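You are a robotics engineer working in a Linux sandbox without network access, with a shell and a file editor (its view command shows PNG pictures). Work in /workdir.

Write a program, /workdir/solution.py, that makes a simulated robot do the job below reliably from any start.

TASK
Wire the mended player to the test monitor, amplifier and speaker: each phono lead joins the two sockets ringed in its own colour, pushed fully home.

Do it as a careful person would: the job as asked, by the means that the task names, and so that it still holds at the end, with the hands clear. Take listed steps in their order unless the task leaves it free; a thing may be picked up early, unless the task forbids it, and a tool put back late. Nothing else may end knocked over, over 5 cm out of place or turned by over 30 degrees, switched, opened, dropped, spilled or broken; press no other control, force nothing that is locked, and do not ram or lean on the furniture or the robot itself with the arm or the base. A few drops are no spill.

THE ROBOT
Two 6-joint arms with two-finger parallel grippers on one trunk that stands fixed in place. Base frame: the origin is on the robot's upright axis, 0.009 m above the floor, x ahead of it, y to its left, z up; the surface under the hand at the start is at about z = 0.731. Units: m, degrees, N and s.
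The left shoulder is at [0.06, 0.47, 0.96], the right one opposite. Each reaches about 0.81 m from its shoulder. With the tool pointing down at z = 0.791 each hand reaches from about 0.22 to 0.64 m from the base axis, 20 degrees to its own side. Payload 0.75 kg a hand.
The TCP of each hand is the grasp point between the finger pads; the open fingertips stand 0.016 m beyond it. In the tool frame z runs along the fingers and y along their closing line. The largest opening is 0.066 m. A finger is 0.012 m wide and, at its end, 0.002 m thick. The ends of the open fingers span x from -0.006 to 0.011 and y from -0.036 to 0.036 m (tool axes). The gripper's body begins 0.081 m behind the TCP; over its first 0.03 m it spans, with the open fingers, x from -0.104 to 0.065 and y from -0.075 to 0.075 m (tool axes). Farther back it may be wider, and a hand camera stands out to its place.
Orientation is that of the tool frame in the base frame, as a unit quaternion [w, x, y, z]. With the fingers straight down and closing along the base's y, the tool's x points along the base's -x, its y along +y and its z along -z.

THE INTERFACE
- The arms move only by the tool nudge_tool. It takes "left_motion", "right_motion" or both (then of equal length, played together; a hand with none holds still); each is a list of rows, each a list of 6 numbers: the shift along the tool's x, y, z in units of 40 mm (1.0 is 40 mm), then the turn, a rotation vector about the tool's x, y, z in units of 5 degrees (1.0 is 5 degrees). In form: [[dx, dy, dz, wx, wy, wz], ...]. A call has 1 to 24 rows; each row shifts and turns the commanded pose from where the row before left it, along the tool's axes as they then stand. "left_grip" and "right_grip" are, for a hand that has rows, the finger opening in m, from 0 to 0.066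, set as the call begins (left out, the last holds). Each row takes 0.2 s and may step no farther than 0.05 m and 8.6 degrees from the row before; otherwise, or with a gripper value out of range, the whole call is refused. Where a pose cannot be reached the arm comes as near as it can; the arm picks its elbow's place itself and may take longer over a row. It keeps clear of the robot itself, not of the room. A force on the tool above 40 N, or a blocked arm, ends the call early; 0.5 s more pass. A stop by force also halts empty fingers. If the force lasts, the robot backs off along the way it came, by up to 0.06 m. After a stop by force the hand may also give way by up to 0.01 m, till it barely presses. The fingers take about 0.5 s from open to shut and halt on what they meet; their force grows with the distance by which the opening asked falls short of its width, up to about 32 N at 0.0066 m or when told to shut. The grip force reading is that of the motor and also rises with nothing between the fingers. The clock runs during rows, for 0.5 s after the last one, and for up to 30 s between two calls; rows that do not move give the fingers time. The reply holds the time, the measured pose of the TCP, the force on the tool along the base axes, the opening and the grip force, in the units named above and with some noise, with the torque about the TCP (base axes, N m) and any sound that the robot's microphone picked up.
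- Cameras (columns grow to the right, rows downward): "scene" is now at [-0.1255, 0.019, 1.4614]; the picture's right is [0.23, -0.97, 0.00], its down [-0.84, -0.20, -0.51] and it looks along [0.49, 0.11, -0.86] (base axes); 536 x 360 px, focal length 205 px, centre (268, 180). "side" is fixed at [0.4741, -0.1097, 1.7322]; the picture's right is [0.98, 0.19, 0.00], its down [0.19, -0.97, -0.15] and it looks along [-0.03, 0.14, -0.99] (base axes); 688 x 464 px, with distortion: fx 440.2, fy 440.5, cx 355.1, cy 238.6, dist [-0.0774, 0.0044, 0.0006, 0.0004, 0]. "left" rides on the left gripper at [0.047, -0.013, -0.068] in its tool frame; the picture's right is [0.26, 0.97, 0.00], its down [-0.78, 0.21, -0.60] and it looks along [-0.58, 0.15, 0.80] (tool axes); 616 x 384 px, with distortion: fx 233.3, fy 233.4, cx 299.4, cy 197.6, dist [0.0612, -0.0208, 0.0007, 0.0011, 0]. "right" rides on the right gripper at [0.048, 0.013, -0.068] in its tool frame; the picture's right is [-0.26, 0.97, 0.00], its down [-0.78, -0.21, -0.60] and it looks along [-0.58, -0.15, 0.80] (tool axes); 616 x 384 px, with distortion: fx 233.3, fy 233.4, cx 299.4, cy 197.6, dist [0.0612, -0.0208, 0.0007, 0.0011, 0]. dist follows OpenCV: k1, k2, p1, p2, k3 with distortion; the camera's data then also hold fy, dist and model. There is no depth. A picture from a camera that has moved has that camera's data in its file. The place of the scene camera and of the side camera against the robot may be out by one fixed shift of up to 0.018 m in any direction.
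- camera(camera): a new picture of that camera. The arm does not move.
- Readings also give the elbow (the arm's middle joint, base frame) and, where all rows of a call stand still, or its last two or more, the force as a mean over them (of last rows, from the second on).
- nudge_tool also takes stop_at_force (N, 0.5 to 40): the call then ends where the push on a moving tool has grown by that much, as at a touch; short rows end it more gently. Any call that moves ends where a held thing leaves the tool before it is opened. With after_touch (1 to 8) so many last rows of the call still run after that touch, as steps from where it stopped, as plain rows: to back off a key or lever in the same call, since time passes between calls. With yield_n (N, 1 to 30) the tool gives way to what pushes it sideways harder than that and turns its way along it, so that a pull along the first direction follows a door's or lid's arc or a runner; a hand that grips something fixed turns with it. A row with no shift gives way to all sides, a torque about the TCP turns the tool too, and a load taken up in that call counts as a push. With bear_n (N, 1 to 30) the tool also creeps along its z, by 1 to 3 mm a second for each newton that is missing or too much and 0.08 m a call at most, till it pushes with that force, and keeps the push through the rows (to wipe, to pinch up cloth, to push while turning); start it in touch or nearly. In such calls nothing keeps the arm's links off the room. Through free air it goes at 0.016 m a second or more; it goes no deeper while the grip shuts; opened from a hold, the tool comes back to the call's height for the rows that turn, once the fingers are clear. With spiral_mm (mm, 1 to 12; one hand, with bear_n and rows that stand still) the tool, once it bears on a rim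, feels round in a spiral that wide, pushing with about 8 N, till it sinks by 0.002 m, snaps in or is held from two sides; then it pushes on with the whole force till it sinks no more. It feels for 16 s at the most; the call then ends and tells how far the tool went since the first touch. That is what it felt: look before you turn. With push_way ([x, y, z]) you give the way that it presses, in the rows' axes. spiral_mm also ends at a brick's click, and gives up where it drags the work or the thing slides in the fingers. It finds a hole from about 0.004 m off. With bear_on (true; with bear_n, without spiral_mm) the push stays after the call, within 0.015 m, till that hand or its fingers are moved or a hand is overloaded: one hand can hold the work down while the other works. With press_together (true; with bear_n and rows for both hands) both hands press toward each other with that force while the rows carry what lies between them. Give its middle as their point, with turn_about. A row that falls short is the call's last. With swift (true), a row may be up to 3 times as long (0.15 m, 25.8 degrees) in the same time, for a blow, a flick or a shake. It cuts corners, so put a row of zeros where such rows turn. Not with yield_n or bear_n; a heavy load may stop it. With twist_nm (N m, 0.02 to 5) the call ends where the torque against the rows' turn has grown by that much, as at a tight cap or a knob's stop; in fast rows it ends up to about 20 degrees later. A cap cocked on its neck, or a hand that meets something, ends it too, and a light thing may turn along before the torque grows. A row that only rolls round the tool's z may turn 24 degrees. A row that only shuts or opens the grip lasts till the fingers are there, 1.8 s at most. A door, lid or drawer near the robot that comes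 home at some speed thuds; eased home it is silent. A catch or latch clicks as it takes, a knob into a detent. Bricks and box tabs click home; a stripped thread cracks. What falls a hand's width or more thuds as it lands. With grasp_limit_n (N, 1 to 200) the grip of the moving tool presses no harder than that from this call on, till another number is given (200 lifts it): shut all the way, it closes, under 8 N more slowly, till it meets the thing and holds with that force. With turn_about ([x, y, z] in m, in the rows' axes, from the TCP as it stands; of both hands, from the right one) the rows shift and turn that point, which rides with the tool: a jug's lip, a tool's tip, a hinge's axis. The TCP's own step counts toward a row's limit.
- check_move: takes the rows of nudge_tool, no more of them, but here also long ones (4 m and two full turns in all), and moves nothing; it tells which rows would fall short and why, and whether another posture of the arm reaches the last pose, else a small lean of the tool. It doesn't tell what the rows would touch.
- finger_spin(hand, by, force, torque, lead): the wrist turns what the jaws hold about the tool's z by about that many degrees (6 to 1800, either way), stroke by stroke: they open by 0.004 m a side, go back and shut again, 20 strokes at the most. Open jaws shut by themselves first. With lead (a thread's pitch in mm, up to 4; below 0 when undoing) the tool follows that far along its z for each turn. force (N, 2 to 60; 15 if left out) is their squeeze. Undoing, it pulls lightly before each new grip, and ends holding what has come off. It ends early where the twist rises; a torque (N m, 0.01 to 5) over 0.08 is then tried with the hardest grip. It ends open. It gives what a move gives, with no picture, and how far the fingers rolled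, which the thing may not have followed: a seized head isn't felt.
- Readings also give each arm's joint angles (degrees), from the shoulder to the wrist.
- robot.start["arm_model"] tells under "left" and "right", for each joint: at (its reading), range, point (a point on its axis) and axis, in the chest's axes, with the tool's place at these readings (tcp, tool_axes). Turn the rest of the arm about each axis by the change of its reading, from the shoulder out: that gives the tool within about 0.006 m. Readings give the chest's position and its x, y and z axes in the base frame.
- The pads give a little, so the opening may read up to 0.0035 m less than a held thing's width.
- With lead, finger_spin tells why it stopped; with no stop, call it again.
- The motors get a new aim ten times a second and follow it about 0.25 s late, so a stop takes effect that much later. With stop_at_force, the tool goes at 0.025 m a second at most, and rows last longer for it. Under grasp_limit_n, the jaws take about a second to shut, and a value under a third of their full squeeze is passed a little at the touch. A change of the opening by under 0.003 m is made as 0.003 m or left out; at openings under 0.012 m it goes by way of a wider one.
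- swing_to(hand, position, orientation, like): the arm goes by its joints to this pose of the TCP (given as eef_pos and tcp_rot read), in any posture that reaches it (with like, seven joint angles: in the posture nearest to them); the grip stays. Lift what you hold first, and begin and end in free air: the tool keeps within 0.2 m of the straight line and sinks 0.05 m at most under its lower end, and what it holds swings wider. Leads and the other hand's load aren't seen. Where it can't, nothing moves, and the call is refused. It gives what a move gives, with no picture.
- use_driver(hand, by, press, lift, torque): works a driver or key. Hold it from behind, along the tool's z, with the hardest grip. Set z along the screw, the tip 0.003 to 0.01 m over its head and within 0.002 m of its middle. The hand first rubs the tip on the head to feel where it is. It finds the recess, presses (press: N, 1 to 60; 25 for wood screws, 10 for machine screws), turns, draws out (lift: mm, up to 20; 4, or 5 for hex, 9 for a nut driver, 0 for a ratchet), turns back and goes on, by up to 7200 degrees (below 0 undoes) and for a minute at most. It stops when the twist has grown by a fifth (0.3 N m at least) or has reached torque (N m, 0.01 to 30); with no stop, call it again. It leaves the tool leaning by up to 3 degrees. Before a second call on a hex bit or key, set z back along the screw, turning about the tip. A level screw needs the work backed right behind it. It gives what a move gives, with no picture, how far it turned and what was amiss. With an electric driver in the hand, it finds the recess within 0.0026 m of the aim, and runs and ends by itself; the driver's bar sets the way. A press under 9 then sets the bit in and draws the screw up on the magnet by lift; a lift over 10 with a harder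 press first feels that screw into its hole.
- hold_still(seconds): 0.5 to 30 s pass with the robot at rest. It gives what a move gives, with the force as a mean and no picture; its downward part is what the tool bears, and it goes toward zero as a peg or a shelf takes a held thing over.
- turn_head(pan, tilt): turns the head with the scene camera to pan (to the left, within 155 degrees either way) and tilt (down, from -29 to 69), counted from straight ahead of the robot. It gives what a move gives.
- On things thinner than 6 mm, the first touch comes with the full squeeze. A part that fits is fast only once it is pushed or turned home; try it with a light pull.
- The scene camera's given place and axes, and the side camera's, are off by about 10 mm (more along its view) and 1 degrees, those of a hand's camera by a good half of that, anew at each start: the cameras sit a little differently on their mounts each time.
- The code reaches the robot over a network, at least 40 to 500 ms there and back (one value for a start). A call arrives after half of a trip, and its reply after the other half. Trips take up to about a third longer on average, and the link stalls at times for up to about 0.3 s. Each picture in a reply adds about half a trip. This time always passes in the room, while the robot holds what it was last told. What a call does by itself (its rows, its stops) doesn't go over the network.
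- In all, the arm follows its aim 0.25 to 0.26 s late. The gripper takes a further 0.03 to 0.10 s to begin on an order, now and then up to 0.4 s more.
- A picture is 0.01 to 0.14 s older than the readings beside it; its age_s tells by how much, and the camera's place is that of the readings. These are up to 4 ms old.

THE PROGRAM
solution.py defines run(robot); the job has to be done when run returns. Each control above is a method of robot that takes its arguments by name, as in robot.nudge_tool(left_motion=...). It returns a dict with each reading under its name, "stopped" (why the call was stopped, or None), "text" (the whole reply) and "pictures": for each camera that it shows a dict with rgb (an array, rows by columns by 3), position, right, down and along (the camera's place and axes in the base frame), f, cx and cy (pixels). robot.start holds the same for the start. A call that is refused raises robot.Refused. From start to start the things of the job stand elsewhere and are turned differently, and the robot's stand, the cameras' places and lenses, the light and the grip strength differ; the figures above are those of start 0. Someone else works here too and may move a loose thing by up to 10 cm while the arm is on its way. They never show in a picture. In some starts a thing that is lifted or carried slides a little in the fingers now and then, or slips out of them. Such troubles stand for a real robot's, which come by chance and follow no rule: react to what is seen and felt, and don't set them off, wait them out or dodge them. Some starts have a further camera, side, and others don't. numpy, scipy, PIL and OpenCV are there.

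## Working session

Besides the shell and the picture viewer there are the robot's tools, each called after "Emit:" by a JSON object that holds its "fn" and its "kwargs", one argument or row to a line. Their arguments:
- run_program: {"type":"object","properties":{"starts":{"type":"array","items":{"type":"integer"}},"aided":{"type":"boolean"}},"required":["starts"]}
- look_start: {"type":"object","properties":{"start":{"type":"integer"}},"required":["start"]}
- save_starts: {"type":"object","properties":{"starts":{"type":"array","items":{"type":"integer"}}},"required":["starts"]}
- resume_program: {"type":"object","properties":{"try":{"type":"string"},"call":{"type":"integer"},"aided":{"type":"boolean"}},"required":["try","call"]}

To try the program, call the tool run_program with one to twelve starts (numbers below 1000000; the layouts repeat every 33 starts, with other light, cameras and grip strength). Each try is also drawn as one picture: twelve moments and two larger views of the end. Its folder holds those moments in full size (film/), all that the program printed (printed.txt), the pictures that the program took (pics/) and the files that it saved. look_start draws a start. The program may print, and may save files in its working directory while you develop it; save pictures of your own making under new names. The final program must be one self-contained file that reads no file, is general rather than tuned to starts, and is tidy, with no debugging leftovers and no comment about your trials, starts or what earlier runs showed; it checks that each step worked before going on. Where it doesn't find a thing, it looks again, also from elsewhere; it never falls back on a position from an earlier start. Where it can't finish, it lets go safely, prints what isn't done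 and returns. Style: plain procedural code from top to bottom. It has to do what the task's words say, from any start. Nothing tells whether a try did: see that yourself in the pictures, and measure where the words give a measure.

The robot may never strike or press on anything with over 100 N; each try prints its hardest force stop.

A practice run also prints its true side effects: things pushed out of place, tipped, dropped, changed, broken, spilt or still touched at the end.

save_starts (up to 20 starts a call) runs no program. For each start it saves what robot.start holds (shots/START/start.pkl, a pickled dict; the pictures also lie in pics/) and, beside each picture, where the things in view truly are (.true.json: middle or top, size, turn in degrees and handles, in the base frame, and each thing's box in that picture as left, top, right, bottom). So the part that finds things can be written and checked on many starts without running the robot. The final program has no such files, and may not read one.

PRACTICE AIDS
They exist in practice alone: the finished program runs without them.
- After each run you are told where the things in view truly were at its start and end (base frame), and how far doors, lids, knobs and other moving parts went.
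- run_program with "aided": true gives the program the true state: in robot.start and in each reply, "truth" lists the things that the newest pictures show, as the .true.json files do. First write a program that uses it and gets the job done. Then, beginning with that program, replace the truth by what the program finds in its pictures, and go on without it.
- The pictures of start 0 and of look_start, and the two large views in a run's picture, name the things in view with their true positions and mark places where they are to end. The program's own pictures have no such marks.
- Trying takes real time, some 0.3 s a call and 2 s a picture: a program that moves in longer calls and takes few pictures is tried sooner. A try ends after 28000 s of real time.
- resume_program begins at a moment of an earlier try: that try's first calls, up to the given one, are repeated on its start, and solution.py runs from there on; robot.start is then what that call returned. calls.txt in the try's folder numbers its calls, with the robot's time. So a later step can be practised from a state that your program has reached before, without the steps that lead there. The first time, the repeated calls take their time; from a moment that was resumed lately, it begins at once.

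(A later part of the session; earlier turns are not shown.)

Emit:
{"fn": "run_program", "kwargs": {
  "starts": [9900,9903,9906,9909,9912,9915,9918,9921,9924,9927,9930,9925]
}}

```text
start 9900: the program ran to its end; ended at 1302 s after 798 calls; force stops 0; side effects: none; picture: runs/050_start9900/film.png
truly, at the start (base frame, m): yellow phono lead middle [0.365, 0.254, 0.746]; yellow phono plug middle [0.289, 0.137, 0.75], turned -25.0 degrees; yellow phono plug middle [0.329, 0.12, 0.75], turned -28.0 degrees; white phono lead middle [0.468, 0.198, 0.746]; white phono plug middle [0.454, 0.067, 0.75], turned 170.0 degrees; white phono plug middle [0.497, 0.058, 0.75], turned -13.0 degrees; red phono lead middle [0.392, -0.228, 0.746]; red phono plug middle [0.431, -0.095, 0.75], turned -27.0 degrees; red phono plug middle [0.471, -0.113, 0.75], turned 159.0 degrees; blue phono lead middle [0.297, -0.151, 0.746]; blue phono plug middle [0.334, -0.017, 0.75], turned 156.0 degrees; blue phono plug middle [0.374, -0.035, 0.75], turned 156.0 degrees; test amplifier middle [0.622, -0.165, 0.787], turned -90.0 degrees; test speaker middle [0.606, -0.384, 0.845], turned -102.0 degrees; test monitor middle [0.606, 0.33, 0.84], turned -86.0 degrees; mended player middle [0.62, 0.09, 0.778], turned -90.0 degrees
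truly, at the end (base frame, m): yellow phono lead middle [0.42, 0.269, 0.76]; yellow phono plug middle [0.508, 0.287, 0.779], turned 67.0 degrees; yellow phono plug middle [0.517, 0.164, 0.779], turned 81.0 degrees; white phono lead middle [0.399, -0.006, 0.761]; white phono plug middle [0.517, 0.074, 0.779], turned -82.0 degrees; white phono plug middle [0.517, -0.097, 0.78], turned 96.0 degrees; red phono lead middle [0.388, -0.07, 0.76]; red phono plug middle [0.518, 0.014, 0.779], turned -90.0 degrees; red phono plug middle [0.518, -0.156, 0.779], turned -163.0 degrees; blue phono lead middle [0.388, -0.292, 0.76]; blue phono plug middle [0.51, -0.351, 0.779], turned -106.0 degrees; blue phono plug middle [0.518, -0.237, 0.779], turned -96.0 degrees; test speaker middle [0.609, -0.385, 0.845], turned -103.0 degrees; test monitor middle [0.606, 0.33, 0.84], turned -86.0 degrees

start 9903: the program ran to its end; ended at 1830 s after 986 calls; force stops 0; side effects: none; picture: runs/050_start9903/film.png
truly, at the start (base frame, m): yellow phono lead middle [0.338, 0.253, 0.738]; yellow phono plug middle [0.264, 0.133, 0.739], turned 157.0 degrees; yellow phono plug middle [0.305, 0.119, 0.739], turned 153.0 degrees; white phono lead middle [0.362, 0.229, 0.737]; white phono plug middle [0.378, 0.089, 0.739], turned -165.0 degrees; white phono plug middle [0.42, 0.104, 0.74], turned -165.0 degrees; red phono lead middle [0.382, -0.202, 0.736]; red phono plug middle [0.364, -0.064, 0.74], turned -1.0 degrees; red phono plug middle [0.408, -0.065, 0.74], turned -180.0 degrees; blue phono lead middle [0.359, -0.288, 0.737]; blue phono plug middle [0.287, -0.166, 0.74], turned -157.0 degrees; blue phono plug middle [0.328, -0.156, 0.74], turned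 -174.0 degrees; test amplifier middle [0.587, -0.132, 0.777], turned -85.0 degrees; test speaker middle [0.574, -0.339, 0.835], turned -93.0 degrees; test monitor middle [0.544, 0.352, 0.83], turned -85.0 degrees; mended player middle [0.567, 0.123, 0.768], turned -85.0 degrees
truly, at the end (base frame, m): yellow phono lead middle [0.371, 0.182, 0.783]; yellow phono plug middle [0.446, 0.308, 0.769], turned -82.0 degrees; yellow phono plug middle [0.458, 0.189, 0.769], turned -81.0 degrees; white phono lead middle [0.382, 0.055, 0.778]; white phono plug middle [0.465, 0.099, 0.77], turned -86.0 degrees; white phono plug middle [0.477, -0.071, 0.769], turned 94.0 degrees; red phono lead middle [0.352, -0.075, 0.748]; red phono plug middle [0.47, 0.039, 0.769], turned -86.0 degrees; red phono plug middle [0.482, -0.131, 0.769], turned 102.0 degrees; blue phono lead middle [0.392, -0.321, 0.75]; blue phono plug middle [0.472, -0.322, 0.769], turned 90.0 degrees; blue phono plug middle [0.489, -0.21, 0.769], turned 98.0 degrees; test monitor middle [0.544, 0.352, 0.83], turned -85.0 degrees; test speaker middle [0.575, -0.339, 0.835], turned -93.0 degrees; blue cloth middle [0.453, 0.735, 0.754], its own corners [[0.587, 0.697, 0.734], [0.536, 0.768, 0.734], [0.385, 0.792, 0.734], [0.329, 0.644, 0.755]], 28% lying open

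start 9906: the program ran to its end; ended at 1096 s after 689 calls; force stops 0; side effects: none; picture: runs/050_start9906/film.png
truly, at the start (base frame, m): yellow phono lead middle [0.346, 0.155, 0.751]; yellow phono plug middle [0.334, 0.016, 0.754], turned 3.0 degrees; yellow phono plug middle [0.378, 0.019, 0.754], turned 0.0 degrees; white phono lead middle [0.51, -0.059, 0.751]; white phono plug middle [0.417, -0.163, 0.754], turned 150.0 degrees; white phono plug middle [0.454, -0.187, 0.754], turned 148.0 degrees; red phono lead middle [0.403, -0.426, 0.751]; red phono plug middle [0.405, -0.287, 0.754], turned -12.0 degrees; red phono plug middle [0.448, -0.295, 0.754], turned 174.0 degrees; blue phono lead middle [0.26, -0.276, 0.751]; blue phono plug middle [0.256, -0.136, 0.754], turned 173.0 degrees; blue phono plug middle [0.3, -0.142, 0.754], turned 173.0 degrees; test monitor middle [0.637, 0.156, 0.845], turned -91.0 degrees; mended player middle [0.64, -0.088, 0.783], turned -95.0 degrees; test amplifier middle [0.619, -0.342, 0.792], turned -95.0 degrees; test speaker middle [0.602, -0.532, 0.85], turned -95.0 degrees
truly, at the end (base frame, m): yellow phono lead middle [0.445, 0.099, 0.764]; yellow phono plug middle [0.535, 0.122, 0.784], turned 93.0 degrees; yellow phono plug middle [0.522, -0.021, 0.784], turned -86.0 degrees; white phono lead middle [0.425, -0.134, 0.762]; white phono plug middle [0.524, -0.112, 0.784], turned -87.0 degrees; white phono plug middle [0.52, -0.265, 0.784], turned 80.0 degrees; red phono lead middle [0.39, -0.254, 0.763]; red phono plug middle [0.525, -0.172, 0.784], turned 93.0 degrees; red phono plug middle [0.516, -0.325, 0.784], turned -98.0 degrees; blue phono lead middle [0.38, -0.462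, 0.763]; blue phono plug middle [0.5, -0.513, 0.784], turned 91.0 degrees; blue phono plug middle [0.51, -0.405, 0.784], turned -142.0 degrees; test speaker middle [0.603, -0.532, 0.85], turned -95.0 degrees; test amplifier middle [0.62, -0.343, 0.792], turned -94.0 degrees; blue cloth middle [0.625, 0.534, 0.769], its own corners [[0.751, 0.475, 0.749], [0.712, 0.554, 0.749], [0.567, 0.602, 0.749], [0.488, 0.465, 0.77]], 28% lying open; test monitor middle [0.637, 0.156, 0.845], turned -91.0 degrees

start 9909: the program ran to its end; ended at 1300 s after 766 calls; force stops 0; side effects: none; picture: runs/050_start9909/film.png
truly, at the start (base frame, m): yellow phono lead middle [0.28, 0.117, 0.738]; yellow phono plug middle [0.364, 0.01, 0.739], turned 43.0 degrees; yellow phono plug middle [0.396, 0.04, 0.739], turned 43.0 degrees; white phono lead middle [0.275, 0.222, 0.735]; white phono plug middle [0.298, 0.084, 0.739], turned -159.0 degrees; white phono plug middle [0.34, 0.098, 0.739], turned 19.0 degrees; red phono lead middle [0.417, -0.244, 0.735]; red phono plug middle [0.368, -0.114, 0.739], turned 9.0 degrees; red phono plug middle [0.411, -0.105, 0.739], turned -165.0 degrees; blue phono lead middle [0.277, -0.176, 0.735]; blue phono plug middle [0.194, -0.064, 0.739], turned -152.0 degrees; blue phono plug middle [0.233, -0.044, 0.739], turned -152.0 degrees; test amplifier middle [0.561, -0.129, 0.776], turned -84.0 degrees; test monitor middle [0.488, 0.368, 0.829], turned -79.0 degrees; test speaker middle [0.571, -0.321, 0.834], turned -83.0 degrees; mended player middle [0.535, 0.125, 0.767], turned -84.0 degrees
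truly, at the end (base frame, m): yellow phono lead middle [0.283, 0.217, 0.751]; yellow phono plug middle [0.424, 0.189, 0.769], turned -21.0 degrees; yellow phono plug middle [0.395, 0.314, 0.769], turned -61.0 degrees; white phono lead middle [0.312, 0.011, 0.748]; white phono plug middle [0.449, -0.07, 0.769], turned 97.0 degrees; red phono lead middle [0.334, -0.065, 0.746]; red phono plug middle [0.456, -0.13, 0.769], turned 98.0 degrees; red phono plug middle [0.44, 0.039, 0.769], turned 150.0 degrees; blue phono lead middle [0.376, -0.257, 0.764]; blue phono plug middle [0.465, -0.21, 0.769], turned -84.0 degrees; blue phono plug middle [0.467, -0.323, 0.769], turned -82.0 degrees; test monitor middle [0.488, 0.368, 0.829], turned -79.0 degrees; test speaker middle [0.571, -0.321, 0.834], turned -83.0 degrees; mended player middle [0.537, 0.125, 0.767], turned -84.0 degrees; blue cloth middle [0.407, 0.734, 0.754], its own corners [[0.541, 0.699, 0.733], [0.489, 0.769, 0.733], [0.337, 0.79, 0.733], [0.285, 0.641, 0.755]], 28% lying open; test amplifier middle [0.562, -0.129, 0.776], turned -84.0 degrees

start 9912: the program ran to its end; ended at 1399 s after 782 calls; force stops 0; side effects: none; picture: runs/050_start9912/film.png
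truly, at the start (base frame, m): yellow phono lead middle [0.411, 0.028, 0.743]; yellow phono plug middle [0.316, -0.074, 0.746], turned -34.0 degrees; yellow phono plug middle [0.353, -0.099, 0.746], turned -37.0 degrees; white phono lead middle [0.406, 0.192, 0.743]; white phono plug middle [0.369, 0.072, 0.746], turned 151.0 degrees; white phono plug middle [0.407, 0.05, 0.746], turned -30.0 degrees; red phono lead middle [0.411, -0.229, 0.743]; red phono plug middle [0.408, -0.089, 0.746], turned -9.0 degrees; red phono plug middle [0.452, -0.097, 0.746], turned -16.0 degrees; blue phono lead middle [0.385, -0.358, 0.744]; blue phono plug middle [0.353, -0.224, 0.746], turned -175.0 degrees; blue phono plug middle [0.398, -0.217, 0.746], turned 0.0 degrees; test monitor middle [0.551, 0.242, 0.837], turned -90.0 degrees; mended player middle [0.578, 0.005, 0.775], turned -89.0 degrees; test amplifier middle [0.582, -0.25, 0.784], turned -89.0 degrees; test speaker middle [0.571, -0.451, 0.842], turned -94.0 degrees
truly, at the end (base frame, m): yellow phono lead middle [0.375, 0.115, 0.772]; yellow phono plug middle [0.474, 0.079, 0.776], turned -83.0 degrees; yellow phono plug middle [0.45, 0.207, 0.776], turned -90.0 degrees; white phono lead middle [0.431, -0.049, 0.757]; white phono plug middle [0.475, -0.011, 0.776], turned -92.0 degrees; white phono plug middle [0.478, -0.181, 0.776], turned 92.0 degrees; red phono lead middle [0.37, -0.168, 0.754]; red phono plug middle [0.479, -0.241, 0.776], turned -120.0 degrees; red phono plug middle [0.476, -0.071, 0.776], turned 101.0 degrees; blue phono lead middle [0.383, -0.428, 0.756]; blue phono plug middle [0.468, -0.434, 0.776], turned -126.0 degrees; blue phono plug middle [0.48, -0.322, 0.776], turned 101.0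 degrees; test speaker middle [0.571, -0.451, 0.842], turned -94.0 degrees; test monitor middle [0.551, 0.242, 0.837], turned -90.0 degrees; test amplifier middle [0.584, -0.249, 0.784], turned -89.0 degrees; blue cloth middle [0.503, 0.623, 0.761], its own corners [[0.634, 0.577, 0.741], [0.587, 0.651, 0.741], [0.438, 0.685, 0.741], [0.373, 0.54, 0.762]], 28% lying open

start 9915: the program ran to its end; ended at 1261 s after 776 calls; force stops 0; side effects: none; picture: runs/050_start9915/film.png
truly, at the start (base frame, m): yellow phono lead middle [0.327, 0.141, 0.737]; yellow phono plug middle [0.369, 0.012, 0.74], turned 19.0 degrees; yellow phono plug middle [0.41, 0.028, 0.74], turned -116.0 degrees; white phono lead middle [0.247, 0.208, 0.736]; white phono plug middle [0.301, 0.079, 0.74], turned -147.0 degrees; white phono plug middle [0.339, 0.102, 0.74], turned 26.0 degrees; red phono lead middle [0.413, -0.206, 0.737]; red phono plug middle [0.397, -0.067, 0.74], turned 11.0 degrees; red phono plug middle [0.443, -0.079, 0.741], turned 21.0 degrees; blue phono lead middle [0.337, -0.201, 0.737]; blue phono plug middle [0.253, -0.09, 0.74], turned -151.0 degrees; blue phono plug middle [0.291, -0.069, 0.74], turned -152.0 degrees; test monitor middle [0.528, 0.338, 0.83], turned -87.0 degrees; mended player middle [0.544, 0.109, 0.768], turned -87.0 degrees; test amplifier middle [0.558, -0.146, 0.777], turned -87.0 degrees; test speaker middle [0.567, -0.336, 0.835], turned -87.0 degrees
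truly, at the end (base frame, m): yellow phono lead middle [0.31, 0.222, 0.747]; yellow phono plug middle [0.429, 0.298, 0.769], turned 90.0 degrees; yellow phono plug middle [0.437, 0.179, 0.769], turned -42.0 degrees; white phono lead middle [0.316, 0.003, 0.75]; white phono plug middle [0.451, -0.081, 0.77], turned 99.0 degrees; white phono plug middle [0.442, 0.088, 0.769], turned -81.0 degrees; red phono lead middle [0.341, -0.064, 0.747]; red phono plug middle [0.454, -0.141, 0.769], turned 99.0 degrees; red phono plug middle [0.445, 0.029, 0.769], turned -86.0 degrees; blue phono lead middle [0.357, -0.302, 0.75]; blue phono plug middle [0.463, -0.33, 0.769], turned 97.0 degrees; blue phono plug middle [0.459, -0.221, 0.769], turned 99.0 degrees; test monitor middle [0.528, 0.338, 0.83], turned -87.0 degrees; test speaker middle [0.567, -0.335, 0.835], turned -87.0 degrees; test amplifier middle [0.56, -0.146, 0.777], turned -87.0 degrees; blue cloth middle [0.447, 0.724, 0.754], its own corners [[0.579, 0.682, 0.734], [0.53, 0.755, 0.734], [0.38, 0.783, 0.734], [0.32, 0.636, 0.756]], 28% lying open

start 9918: the program ran to its end; ended at 1087 s after 692 calls; force stops 0; side effects: none; picture: runs/050_start9918/film.png
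truly, at the start (base frame, m): yellow phono lead middle [0.348, 0.177, 0.745]; yellow phono plug middle [0.282, 0.054, 0.747], turned -20.0 degrees; yellow phono plug middle [0.321, 0.04, 0.747], turned -2.0 degrees; white phono lead middle [0.379, 0.1, 0.743]; white phono plug middle [0.406, -0.037, 0.747], turned -159.0 degrees; white phono plug middle [0.447, -0.021, 0.747], turned -159.0 degrees; red phono lead middle [0.44, -0.274, 0.743]; red phono plug middle [0.413, -0.138, 0.747], turned 0.0 degrees; red phono plug middle [0.457, -0.136, 0.747], turned -174.0 degrees; blue phono lead middle [0.23, -0.243, 0.743]; blue phono plug middle [0.253, -0.105, 0.747], turned 162.0 degrees; blue phono plug middle [0.295, -0.119, 0.747], turned 162.0 degrees; test monitor middle [0.562, 0.323, 0.837], turned -84.0 degrees; test amplifier middle [0.618, -0.159, 0.784], turned -84.0 degrees; mended player middle [0.591, 0.095, 0.775], turned -84.0 degrees; test speaker middle [0.637, -0.348, 0.842], turned -84.0 degrees
truly, at the end (base frame, m): yellow phono lead middle [0.371, 0.252, 0.759]; yellow phono plug middle [0.466, 0.277, 0.777], turned 97.0 degrees; yellow phono plug middle [0.48, 0.159, 0.776], turned 75.0 degrees; white phono lead middle [0.369, -0.028, 0.756]; white phono plug middle [0.508, -0.099, 0.777], turned 68.0 degrees; white phono plug middle [0.49, 0.069, 0.777], turned 86.0 degrees; red phono lead middle [0.378, -0.099, 0.756]; red phono plug middle [0.496, 0.009, 0.777], turned -86.0 degrees; red phono plug middle [0.514, -0.159, 0.777], turned -89.0 degrees; blue phono lead middle [0.408, -0.324, 0.756]; blue phono plug middle [0.534, -0.349, 0.776], turned -155.0 degrees; blue phono plug middle [0.522, -0.239, 0.776], turned -89.0 degrees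; test monitor middle [0.562, 0.323, 0.837], turned -84.0 degrees; test speaker middle [0.639, -0.348, 0.842], turned -84.0 degrees; blue cloth middle [0.461, 0.703, 0.762], its own corners [[0.595, 0.669, 0.741], [0.543, 0.739, 0.741], [0.391, 0.759, 0.741], [0.34, 0.61, 0.763]], 28% lying open

start 9921: the program ran to its end; ended at 2530 s after 1216 calls; force stops 0; side effects: none; picture: runs/050_start9921/film.png
truly, at the start (base frame, m): yellow phono lead middle [0.213, 0.086, 0.741]; yellow phono plug middle [0.254, -0.047, 0.745], turned 25.0 degrees; yellow phono plug middle [0.293, -0.028, 0.745], turned 22.0 degrees; white phono lead middle [0.386, 0.167, 0.741]; white phono plug middle [0.364, 0.039, 0.745], turned 164.0 degrees; white phono plug middle [0.406, 0.026, 0.745], turned -19.0 degrees; red phono lead middle [0.414, -0.234, 0.741]; red phono plug middle [0.337, -0.118, 0.745], turned 24.0 degrees; red phono plug middle [0.377, -0.1, 0.745], turned -152.0 degrees; blue phono lead middle [0.223, -0.31, 0.741]; blue phono plug middle [0.254, -0.174, 0.745], turned 159.0 degrees; blue phono plug middle [0.294, -0.19, 0.745], turned 159.0 degrees; test speaker middle [0.487, -0.43, 0.84], turned -107.0 degrees; test amplifier middle [0.525, -0.221, 0.783], turned -94.0 degrees; test monitor middle [0.532, 0.267, 0.835], turned -92.0 degrees; mended player middle [0.541, 0.034, 0.773], turned -94.0 degrees
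truly, at the end (base frame, m): yellow phono lead middle [0.31, 0.176, 0.754]; yellow phono plug middle [0.429, 0.236, 0.775], turned 69.0 degrees; yellow phono plug middle [0.443, 0.12, 0.774], turned -32.0 degrees; white phono lead middle [0.318, -0.019, 0.751]; white phono plug middle [0.436, 0.029, 0.775], turned -87.0 degrees; white phono plug middle [0.423, -0.125, 0.774], turned 71.0 degrees; red phono lead middle [0.36, -0.086, 0.757]; red phono plug middle [0.432, -0.031, 0.775], turned 87.0 degrees; red phono plug middle [0.412, -0.186, 0.775], turned -100.0 degrees; blue phono lead middle [0.284, -0.343, 0.754]; blue phono plug middle [0.396, -0.391, 0.775], turned -105.0 degrees; blue phono plug middle [0.397, -0.265, 0.775], turned -105.0 degrees; test speaker middle [0.491, -0.431, 0.84], turned -107.0 degrees; test monitor middle [0.532, 0.267, 0.835], turned -92.0 degrees; test amplifier middle [0.513, -0.214, 0.782], turned -100.0 degrees; blue cloth middle [0.516, 0.656, 0.76], its own corners [[0.642, 0.599, 0.739], [0.602, 0.677, 0.739], [0.456, 0.723, 0.739], [0.38, 0.584, 0.761]], 28% lying open

start 9924: the program ran to its end; ended at 2216 s after 1173 calls; force stops 0; side effects: none; picture: runs/050_start9924/film.png
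truly, at the start (base frame, m): yellow phono lead middle [0.401, 0.057, 0.75]; yellow phono plug middle [0.374, -0.08, 0.754], turned -4.0 degrees; yellow phono plug middle [0.417, -0.082, 0.754], turned -6.0 degrees; white phono lead middle [0.45, 0.216, 0.751]; white phono plug middle [0.401, 0.083, 0.754], turned 147.0 degrees; white phono plug middle [0.463, 0.077, 0.754], turned 176.0 degrees; red phono lead middle [0.293, -0.187, 0.753]; red phono plug middle [0.294, -0.051, 0.754], turned -11.0 degrees; red phono plug middle [0.338, -0.058, 0.754], turned -101.0 degrees; blue phono lead middle [0.358, -0.275, 0.75]; blue phono plug middle [0.272, -0.164, 0.754], turned -153.0 degrees; blue phono plug middle [0.311, -0.143, 0.754], turned -149.0 degrees; test monitor middle [0.566, 0.265, 0.844], turned -85.0 degrees; mended player middle [0.591, 0.027, 0.782], turned -89.0 degrees; test amplifier middle [0.596, -0.228, 0.791], turned -89.0 degrees
truly, at the end (base frame, m): yellow phono lead middle [0.375, 0.156, 0.775]; yellow phono plug middle [0.487, 0.1, 0.783], turned 96.0 degrees; yellow phono plug middle [0.468, 0.221, 0.784], turned 117.0 degrees; white phono lead middle [0.441, -0.082, 0.773]; white phono plug middle [0.489, 0.01, 0.783], turned 91.0 degrees; white phono plug middle [0.491, -0.159, 0.783], turned -85.0 degrees; red phono lead middle [0.367, -0.133, 0.758]; red phono plug middle [0.492, -0.219, 0.783], turned 91.0 degrees; red phono plug middle [0.49, -0.049, 0.784], turned -93.0 degrees; blue phono lead middle [0.388, -0.372, 0.762]; blue phono plug middle [0.495, -0.41, 0.783], turned -92.0 degrees; blue phono plug middle [0.494, -0.299, 0.783], turned -96.0 degrees; test speaker middle [0.599, -0.418, 0.849], turned -89.0 degrees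; test monitor middle [0.566, 0.265, 0.844], turned -85.0 degrees; blue cloth middle [0.517, 0.645, 0.768], its own corners [[0.648, 0.599, 0.748], [0.601, 0.673, 0.748], [0.452, 0.707, 0.748], [0.387, 0.563, 0.77]], 28% lying open; test amplifier middle [0.598, -0.227, 0.791], turned -89.0 degrees

start 9927: the program ran to its end; ended at 1447 s after 852 calls; force stops 0; side effects: none; picture: runs/050_start9927/film.png
truly, at the start (base frame, m): yellow phono lead middle [0.241, 0.288, 0.737]; yellow phono plug middle [0.291, 0.157, 0.74], turned 28.0 degrees; yellow phono plug middle [0.328, 0.18, 0.74], turned 59.0 degrees; white phono lead middle [0.349, 0.163, 0.736]; white phono plug middle [0.423, 0.044, 0.74], turned -137.0 degrees; white phono plug middle [0.456, 0.073, 0.74], turned 34.0 degrees; red phono lead middle [0.368, -0.124, 0.737]; red phono plug middle [0.301, -0.004, 0.74], turned -150.0 degrees; red phono plug middle [0.342, 0.012, 0.74], turned -154.0 degrees; blue phono lead middle [0.469, -0.265, 0.736]; blue phono plug middle [0.404, -0.142, 0.74], turned -160.0 degrees; blue phono plug middle [0.446, -0.128, 0.74], turned -160.0 degrees; test amplifier middle [0.631, -0.129, 0.777], turned -83.0 degrees; test monitor middle [0.57, 0.352, 0.83], turned -83.0 degrees; mended player middle [0.601, 0.124, 0.768], turned -83.0 degrees; test speaker middle [0.652, -0.318, 0.835], turned -83.0 degrees
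truly, at the end (base frame, m): yellow phono lead middle [0.357, 0.239, 0.75]; yellow phono plug middle [0.474, 0.305, 0.77], turned -81.0 degrees; yellow phono plug middle [0.49, 0.188, 0.769], turned -76.0 degrees; white phono lead middle [0.391, 0.001, 0.75]; white phono plug middle [0.5, 0.098, 0.769], turned 90.0 degrees; white phono plug middle [0.519, -0.073, 0.769], turned 92.0 degrees; red phono lead middle [0.44, -0.091, 0.755]; red phono plug middle [0.507, 0.038, 0.77], turned 98.0 degrees; red phono plug middle [0.526, -0.133, 0.771], turned -73.0 degrees; blue phono lead middle [0.442, -0.224, 0.758]; blue phono plug middle [0.548, -0.318, 0.769], turned 93.0 degrees; blue phono plug middle [0.536, -0.212, 0.77], turned 98.0 degrees; test monitor middle [0.57, 0.352, 0.83], turned -83.0 degrees; test speaker middle [0.652, -0.318, 0.835], turned -84.0 degrees; blue cloth middle [0.465, 0.731, 0.755], its own corners [[0.599, 0.698, 0.734], [0.546, 0.768, 0.734], [0.394, 0.786, 0.734], [0.344, 0.636, 0.756]], 28% lying open

start 9930: the program ran to its end; ended at 1534 s after 815 calls; force stops 0; side effects: none; picture: runs/050_start9930/film.png
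truly, at the start (base frame, m): yellow phono lead middle [0.304, 0.266, 0.752]; yellow phono plug middle [0.334, 0.129, 0.755], turned 20.0 degrees; yellow phono plug middle [0.375, 0.145, 0.755], turned 17.0 degrees; white phono lead middle [0.414, 0.138, 0.752]; white phono plug middle [0.447, 0.002, 0.755], turned -156.0 degrees; white phono plug middle [0.488, 0.019, 0.755], turned 19.0 degrees; red phono lead middle [0.407, -0.252, 0.752]; red phono plug middle [0.413, -0.116, 0.755], turned -6.0 degrees; red phono plug middle [0.458, -0.12, 0.755], turned -14.0 degrees; blue phono lead middle [0.342, -0.228, 0.753]; blue phono plug middle [0.296, -0.095, 0.755], turned 14.0 degrees; blue phono plug middle [0.336, -0.091, 0.755], turned 6.0 degrees; test monitor middle [0.589, 0.316, 0.845], turned -84.0 degrees; mended player middle [0.609, 0.077, 0.783], turned -88.0 degrees
truly, at the end (base frame, m): yellow phono lead middle [0.373, 0.208, 0.765]; yellow phono plug middle [0.493, 0.27, 0.785], turned -52.0 degrees; yellow phono plug middle [0.503, 0.148, 0.785], turned -82.0 degrees; white phono lead middle [0.381, -0.028, 0.765]; white phono plug middle [0.514, -0.112, 0.786], turned 107.0 degrees; white phono plug middle [0.507, 0.058, 0.785], turned 79.0 degrees; red phono lead middle [0.416, -0.149, 0.764]; red phono plug middle [0.509, -0.003, 0.785], turned -101.0 degrees; red phono plug middle [0.517, -0.172, 0.785], turned 104.0 degrees; blue phono lead middle [0.432, -0.234, 0.774]; blue phono plug middle [0.523, -0.361, 0.785], turned -112.0 degrees; blue phono plug middle [0.52, -0.252, 0.785], turned -93.0 degrees; test monitor middle [0.59, 0.316, 0.845], turned -84.0 degrees; test speaker middle [0.627, -0.367, 0.85], turned -88.0 degrees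; blue cloth middle [0.519, 0.693, 0.77], its own corners [[0.651, 0.65, 0.75], [0.603, 0.723, 0.75], [0.453, 0.753, 0.75], [0.392, 0.607, 0.771]], 28% lying open

start 9925: the program ran to its end; ended at 2186 s after 1164 calls; force stops 0; side effects: none; picture: runs/050_start9925/film.png
truly, at the start (base frame, m): yellow phono lead middle [0.363, 0.311, 0.734]; yellow phono plug middle [0.314, 0.181, 0.737], turned -13.0 degrees; yellow phono plug middle [0.357, 0.172, 0.737], turned -8.0 degrees; white phono lead middle [0.398, 0.224, 0.734]; white phono plug middle [0.363, 0.09, 0.737], turned -5.0 degrees; white phono plug middle [0.406, 0.084, 0.737], turned -6.0 degrees; red phono lead middle [0.48, -0.307, 0.734]; red phono plug middle [0.456, -0.17, 0.737], turned -1.0 degrees; red phono plug middle [0.5, -0.169, 0.737], turned -175.0 degrees; blue phono lead middle [0.298, -0.181, 0.734]; blue phono plug middle [0.238, -0.056, 0.737], turned -163.0 degrees; blue phono plug middle [0.28, -0.043, 0.737], turned -163.0 degrees; test monitor middle [0.562, 0.339, 0.827], turned -85.0 degrees; test amplifier middle [0.624, -0.151, 0.774], turned -86.0 degrees; mended player middle [0.608, 0.103, 0.765], turned -86.0 degrees; test speaker middle [0.634, -0.341, 0.832], turned -86.0 degrees
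truly, at the end (base frame, m): yellow phono lead middle [0.36, 0.217, 0.745]; yellow phono plug middle [0.465, 0.295, 0.767], turned 90.0 degrees; yellow phono plug middle [0.501, 0.172, 0.767], turned 86.0 degrees; white phono lead middle [0.401, -0.011, 0.76]; white phono plug middle [0.516, -0.089, 0.767], turned 93.0 degrees; white phono plug middle [0.506, 0.082, 0.767], turned 89.0 degrees; red phono lead middle [0.385, -0.068, 0.747]; red phono plug middle [0.51, 0.022, 0.767], turned -90.0 degrees; red phono plug middle [0.52, -0.148, 0.767], turned -85.0 degrees; blue phono lead middle [0.402, -0.303, 0.745]; blue phono plug middle [0.525, -0.229, 0.767], turned 113.0 degrees; blue phono plug middle [0.531, -0.337, 0.767], turned 73.0 degrees; test monitor middle [0.563, 0.339, 0.827], turned -85.0 degrees; test speaker middle [0.635, -0.341, 0.832], turned -87.0 degrees; blue cloth middle [0.505, 0.717, 0.752], its own corners [[0.638, 0.677, 0.732], [0.588, 0.749, 0.732], [0.438, 0.776, 0.732], [0.38, 0.629, 0.753]], 28% lying open
```

```bash
cd /workdir; for d in runs/050_start*; do echo "== $d: $(cat $d/printed.txt | tail -5 | cut -c1-200)"; done; ls runs/050_start9921 | head; cat tmp/v.py | head -40
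```

```text
== runs/050_start9900: 
== runs/050_start9903: 
== runs/050_start9906: 
== runs/050_start9909: 
== runs/050_start9912: 
== runs/050_start9915: 
== runs/050_start9918: 
== runs/050_start9921: 
== runs/050_start9924: 
== runs/050_start9925: 
== runs/050_start9927: 
== runs/050_start9930: 
calls.txt
film
film.png
pics
printed.txt
solution.py
import sys,cv2,numpy as np,glob
T=[]
for a in sys.argv[1:]:
    r,ids=a.split('=');run,s=r.split(':')
    for i in ids.split(','):
        f=glob.glob(f'runs/{run}_start{s}/film/{i[1:]}_*.png')[0] if i[0]=='f' else (glob.glob(f'runs/{run}_start{s}/pics/{i}.png')+glob.glob(f'runs/{run}_start{s}/pics/{i.zfill(3)}_*.png'))[0]
        im=cv2.imread(f)
        if 'left' in f or 'right' in f: im=im[::-1,::-1]
        im=cv2.resize(np.ascontiguousarray(im),(616,384));cv2.putText(im,f'{r} {i}',(3,14),0,0.5,(255,255,0),1);T.append(im)
T+=[0*T[0]]*(len(T)%2)
cv2.imwrite('tmp/a.png',np.vstack([np.hstack(T[i:i+2]) for i in range(0,len(T),2)]))
```

View /workdir/runs/050_start9921/film.png

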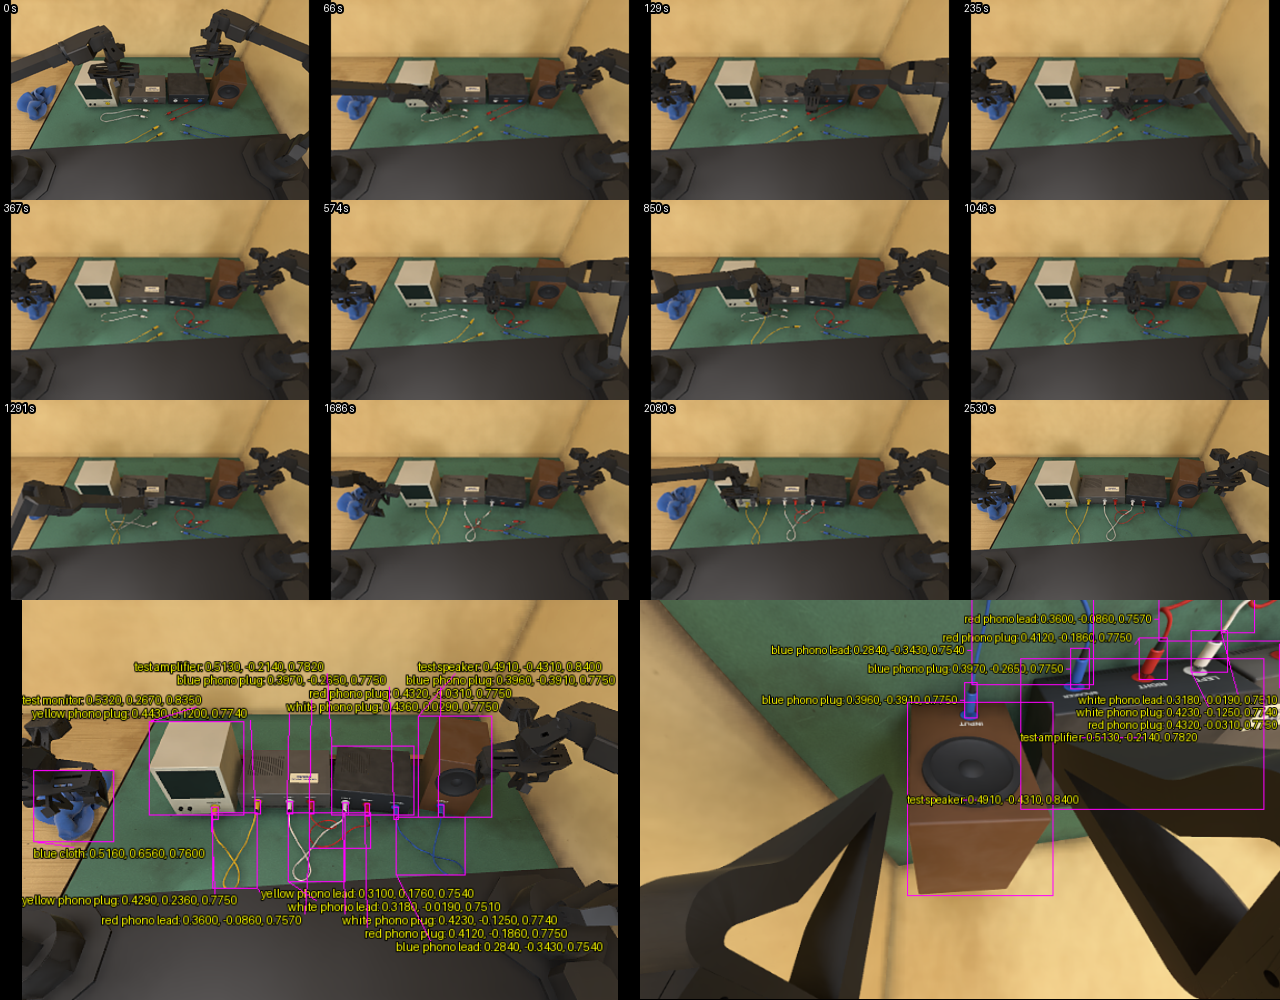

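```bash
cd /workdir && cp solution.py solution_050.py && cat > tmp/home.py <<'E'
import numpy as np,sys
D={
9900:[((.606,.33,-86),[(.508,.287)]),((.62,.09,-90),[(.517,.164),(.517,.074),(.518,.014)]),((.622,-.165,-90),[(.517,-.097),(.518,-.156),(.518,-.237)]),((.609,-.385,-103),[(.51,-.351)])],
9903:[((.544,.352,-85),[(.446,.308)]),((.567,.123,-85),[(.458,.189),(.465,.099),(.47,.039)]),((.587,-.132,-85),[(.477,-.071),(.482,-.131),(.489,-.21)]),((.575,-.339,-93),[(.472,-.322)])],
9906:[((.637,.156,-91),[(.535,.122)]),((.64,-.088,-95),[(.522,-.021),(.524,-.112),(.525,-.172)]),((.62,-.343,-94),[(.52,-.265),(.516,-.325),(.51,-.405)]),((.603,-.532,-95),[(.5,-.513)])],
9909:[((.488,.368,-79),[(.395,.314)]),((.537,.125,-84),[(.424,.189),(.44,.039)]),((.562,-.129,-84),[(.449,-.07),(.456,-.13),(.465,-.21)]),((.571,-.321,-83),[(.467,-.323)])],
9912:[((.551,.242,-90),[(.45,.207)]),((.578,.005,-89),[(.474,.079),(.475,-.011),(.476,-.071)]),((.584,-.249,-89),[(.478,-.181),(.479,-.241),(.48,-.322)]),((.571,-.451,-94),[(.468,-.434)])],
9915:[((.528,.338,-87),[(.429,.298)]),((.544,.109,-87),[(.437,.179),(.442,.088),(.445,.029)]),((.56,-.146,-87),[(.451,-.081),(.454,-.141),(.459,-.221)]),((.567,-.335,-87),[(.463,-.33)])],
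9918:[((.562,.323,-84),[(.466,.277)]),((.591,.095,-84),[(.48,.159),(.49,.069),(.496,.009)]),((.618,-.159,-84),[(.508,-.099),(.514,-.159),(.522,-.239)]),((.639,-.348,-84),[(.534,-.349)])],
9921:[((.532,.267,-92),[(.429,.236)]),((.541,.034,-94),[(.443,.12),(.436,.029),(.432,-.031)]),((.513,-.214,-100),[(.423,-.125),(.412,-.186),(.397,-.265)]),((.491,-.431,-107),[(.396,-.391)])],
9924:[((.566,.265,-85),[(.468,.221)]),((.591,.027,-89),[(.487,.1),(.489,.01),(.49,-.049)]),((.598,-.227,-89),[(.491,-.159),(.492,-.219),(.494,-.299)]),((.599,-.418,-89),[(.495,-.41)])],
9927:[((.57,.352,-83),[(.474,.305)]),((.601,.124,-83),[(.49,.188),(.5,.098),(.507,.038)]),((.631,-.129,-83),[(.519,-.073),(.526,-.133),(.536,-.212)]),((.652,-.318,-84),[(.548,-.318)])],
9930:[((.59,.316,-84),[(.493,.27)]),((.609,.077,-88),[(.503,.148),(.507,.058),(.509,-.003)]),None,((.627,-.367,-88),[(.523,-.361)])],
9925:[((.563,.339,-85),[(.465,.295)]),((.608,.103,-86),[(.501,.172),(.506,.082),(.51,.022)]),((.624,-.151,-86),[(.516,-.089),(.52,-.148),(.525,-.229)]),((.635,-.341,-87),[(.531,-.337)])],
}
def show(D):
  for s,ds in D.items():
    out=[]
    for name,d in zip('mon pla amp spk'.split(),ds):
        if d is None: out.append(name+' ?');continue
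        (x,y,t),ps=d;n=np.array([np.sin(np.radians(t)),-np.cos(np.radians(t))])
        out.append(name+' '+' '.join('%.1f'%(1000*(np.array(p)-[x,y])@n) for p in ps))
    print(s,' | '.join(out))
if __name__=='__main__': show(D)
E
python3 tmp/home.py; ls runs/050_start9906/film | tail -4
```

```text
9900 mon 100.8 | pla 103.0 103.0 102.0 | amp 105.0 104.0 104.0 | spk 104.1
9903 mon 101.5 | pla 102.8 103.7 104.0 | amp 104.3 104.5 104.4 | spk 103.7
9906 mon 101.4 | pla 123.4 113.5 107.2 | amp 105.2 105.0 105.4 | spk 104.3
9909 mon 101.6 | pla 105.7 105.5 | amp 106.2 105.5 104.9 | spk 103.5
9912 mon 101.0 | pla 102.7 103.3 103.3 | amp 104.8 104.8 105.3 | spk 103.9
9915 mon 101.0 | pla 103.2 103.0 103.1 | amp 105.4 105.6 104.8 | spk 103.6
9918 mon 100.3 | pla 103.7 103.2 103.5 | amp 103.1 103.4 103.8 | spk 104.5
9921 mon 101.9 | pla 103.8 104.4 104.2 | amp 104.1 104.3 105.4 | spk 102.5
9924 mon 101.5 | pla 102.7 102.3 102.3 | amp 105.8 105.8 105.2 | spk 103.8
9927 mon 101.0 | pla 102.4 103.4 103.8 | amp 104.3 104.7 104.4 | spk 103.4
9930 mon 101.3 | pla 103.5 102.6 102.7 | amp ? | spk 103.7
9925 mon 101.5 | pla 101.9 103.2 103.4 | amp 103.4 103.5 104.2 | spk 103.6
08_716s.png
09_839s.png
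10_981s.png
11_1096s.png
```

View /workdir/runs/050_start9906/film.png

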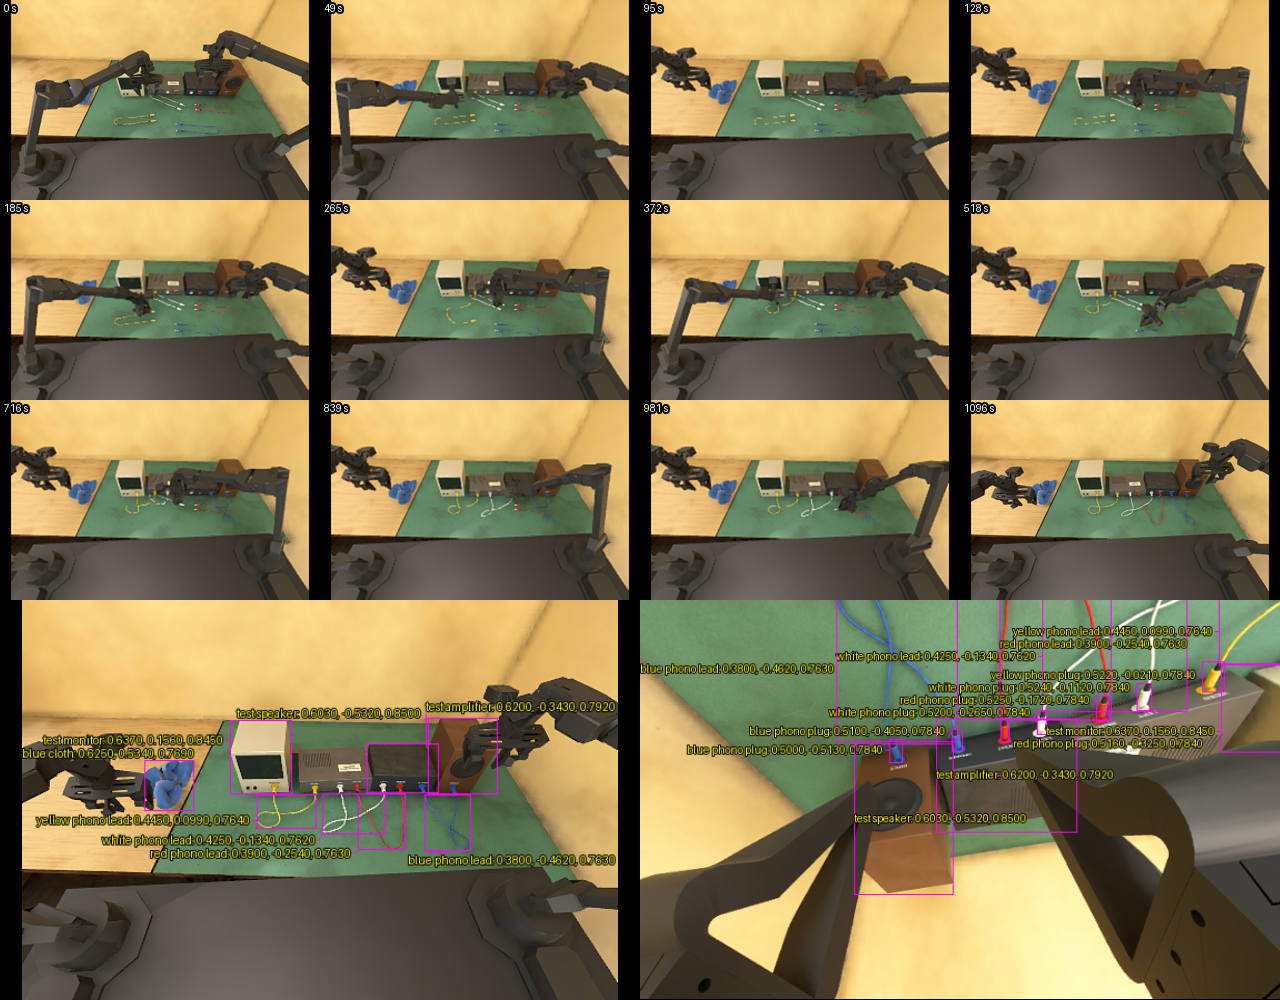

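```bash
cd /workdir && ls runs/050_start9906/pics | grep png | tail -22 | tr '\n' ' '; echo; ls runs/050_start9909/pics | grep png | tail -22 | tr '\n' ' '
```

```text
614_right.png 617_right.png 620_right.png 648_right.png 652_right.png 654_right.png 657_right.png 662_right.png 669_right.png 672_right.png 690_right.png 693_right.png 696_right.png 720_right.png 724_right.png 726_right.png 728_right.png 730_right.png 732_right.png 734_right.png 736_right.png 741_left.png 
715_left.png 720_left.png 727_left.png 730_left.png 743_left.png 745_left.png 750_right.png 756_right.png 762_right.png 765_right.png 770_right.png 773_right.png 775_right.png 802_right.png 806_right.png 808_right.png 810_right.png 812_right.png 815_left.png 817_left.png 819_left.png 821_left.png 
```

```bash
cd /workdir && python3 tmp/v.py 050:9906=732,734,736,741 050:9909=815,817
```

```text
(no output)
```

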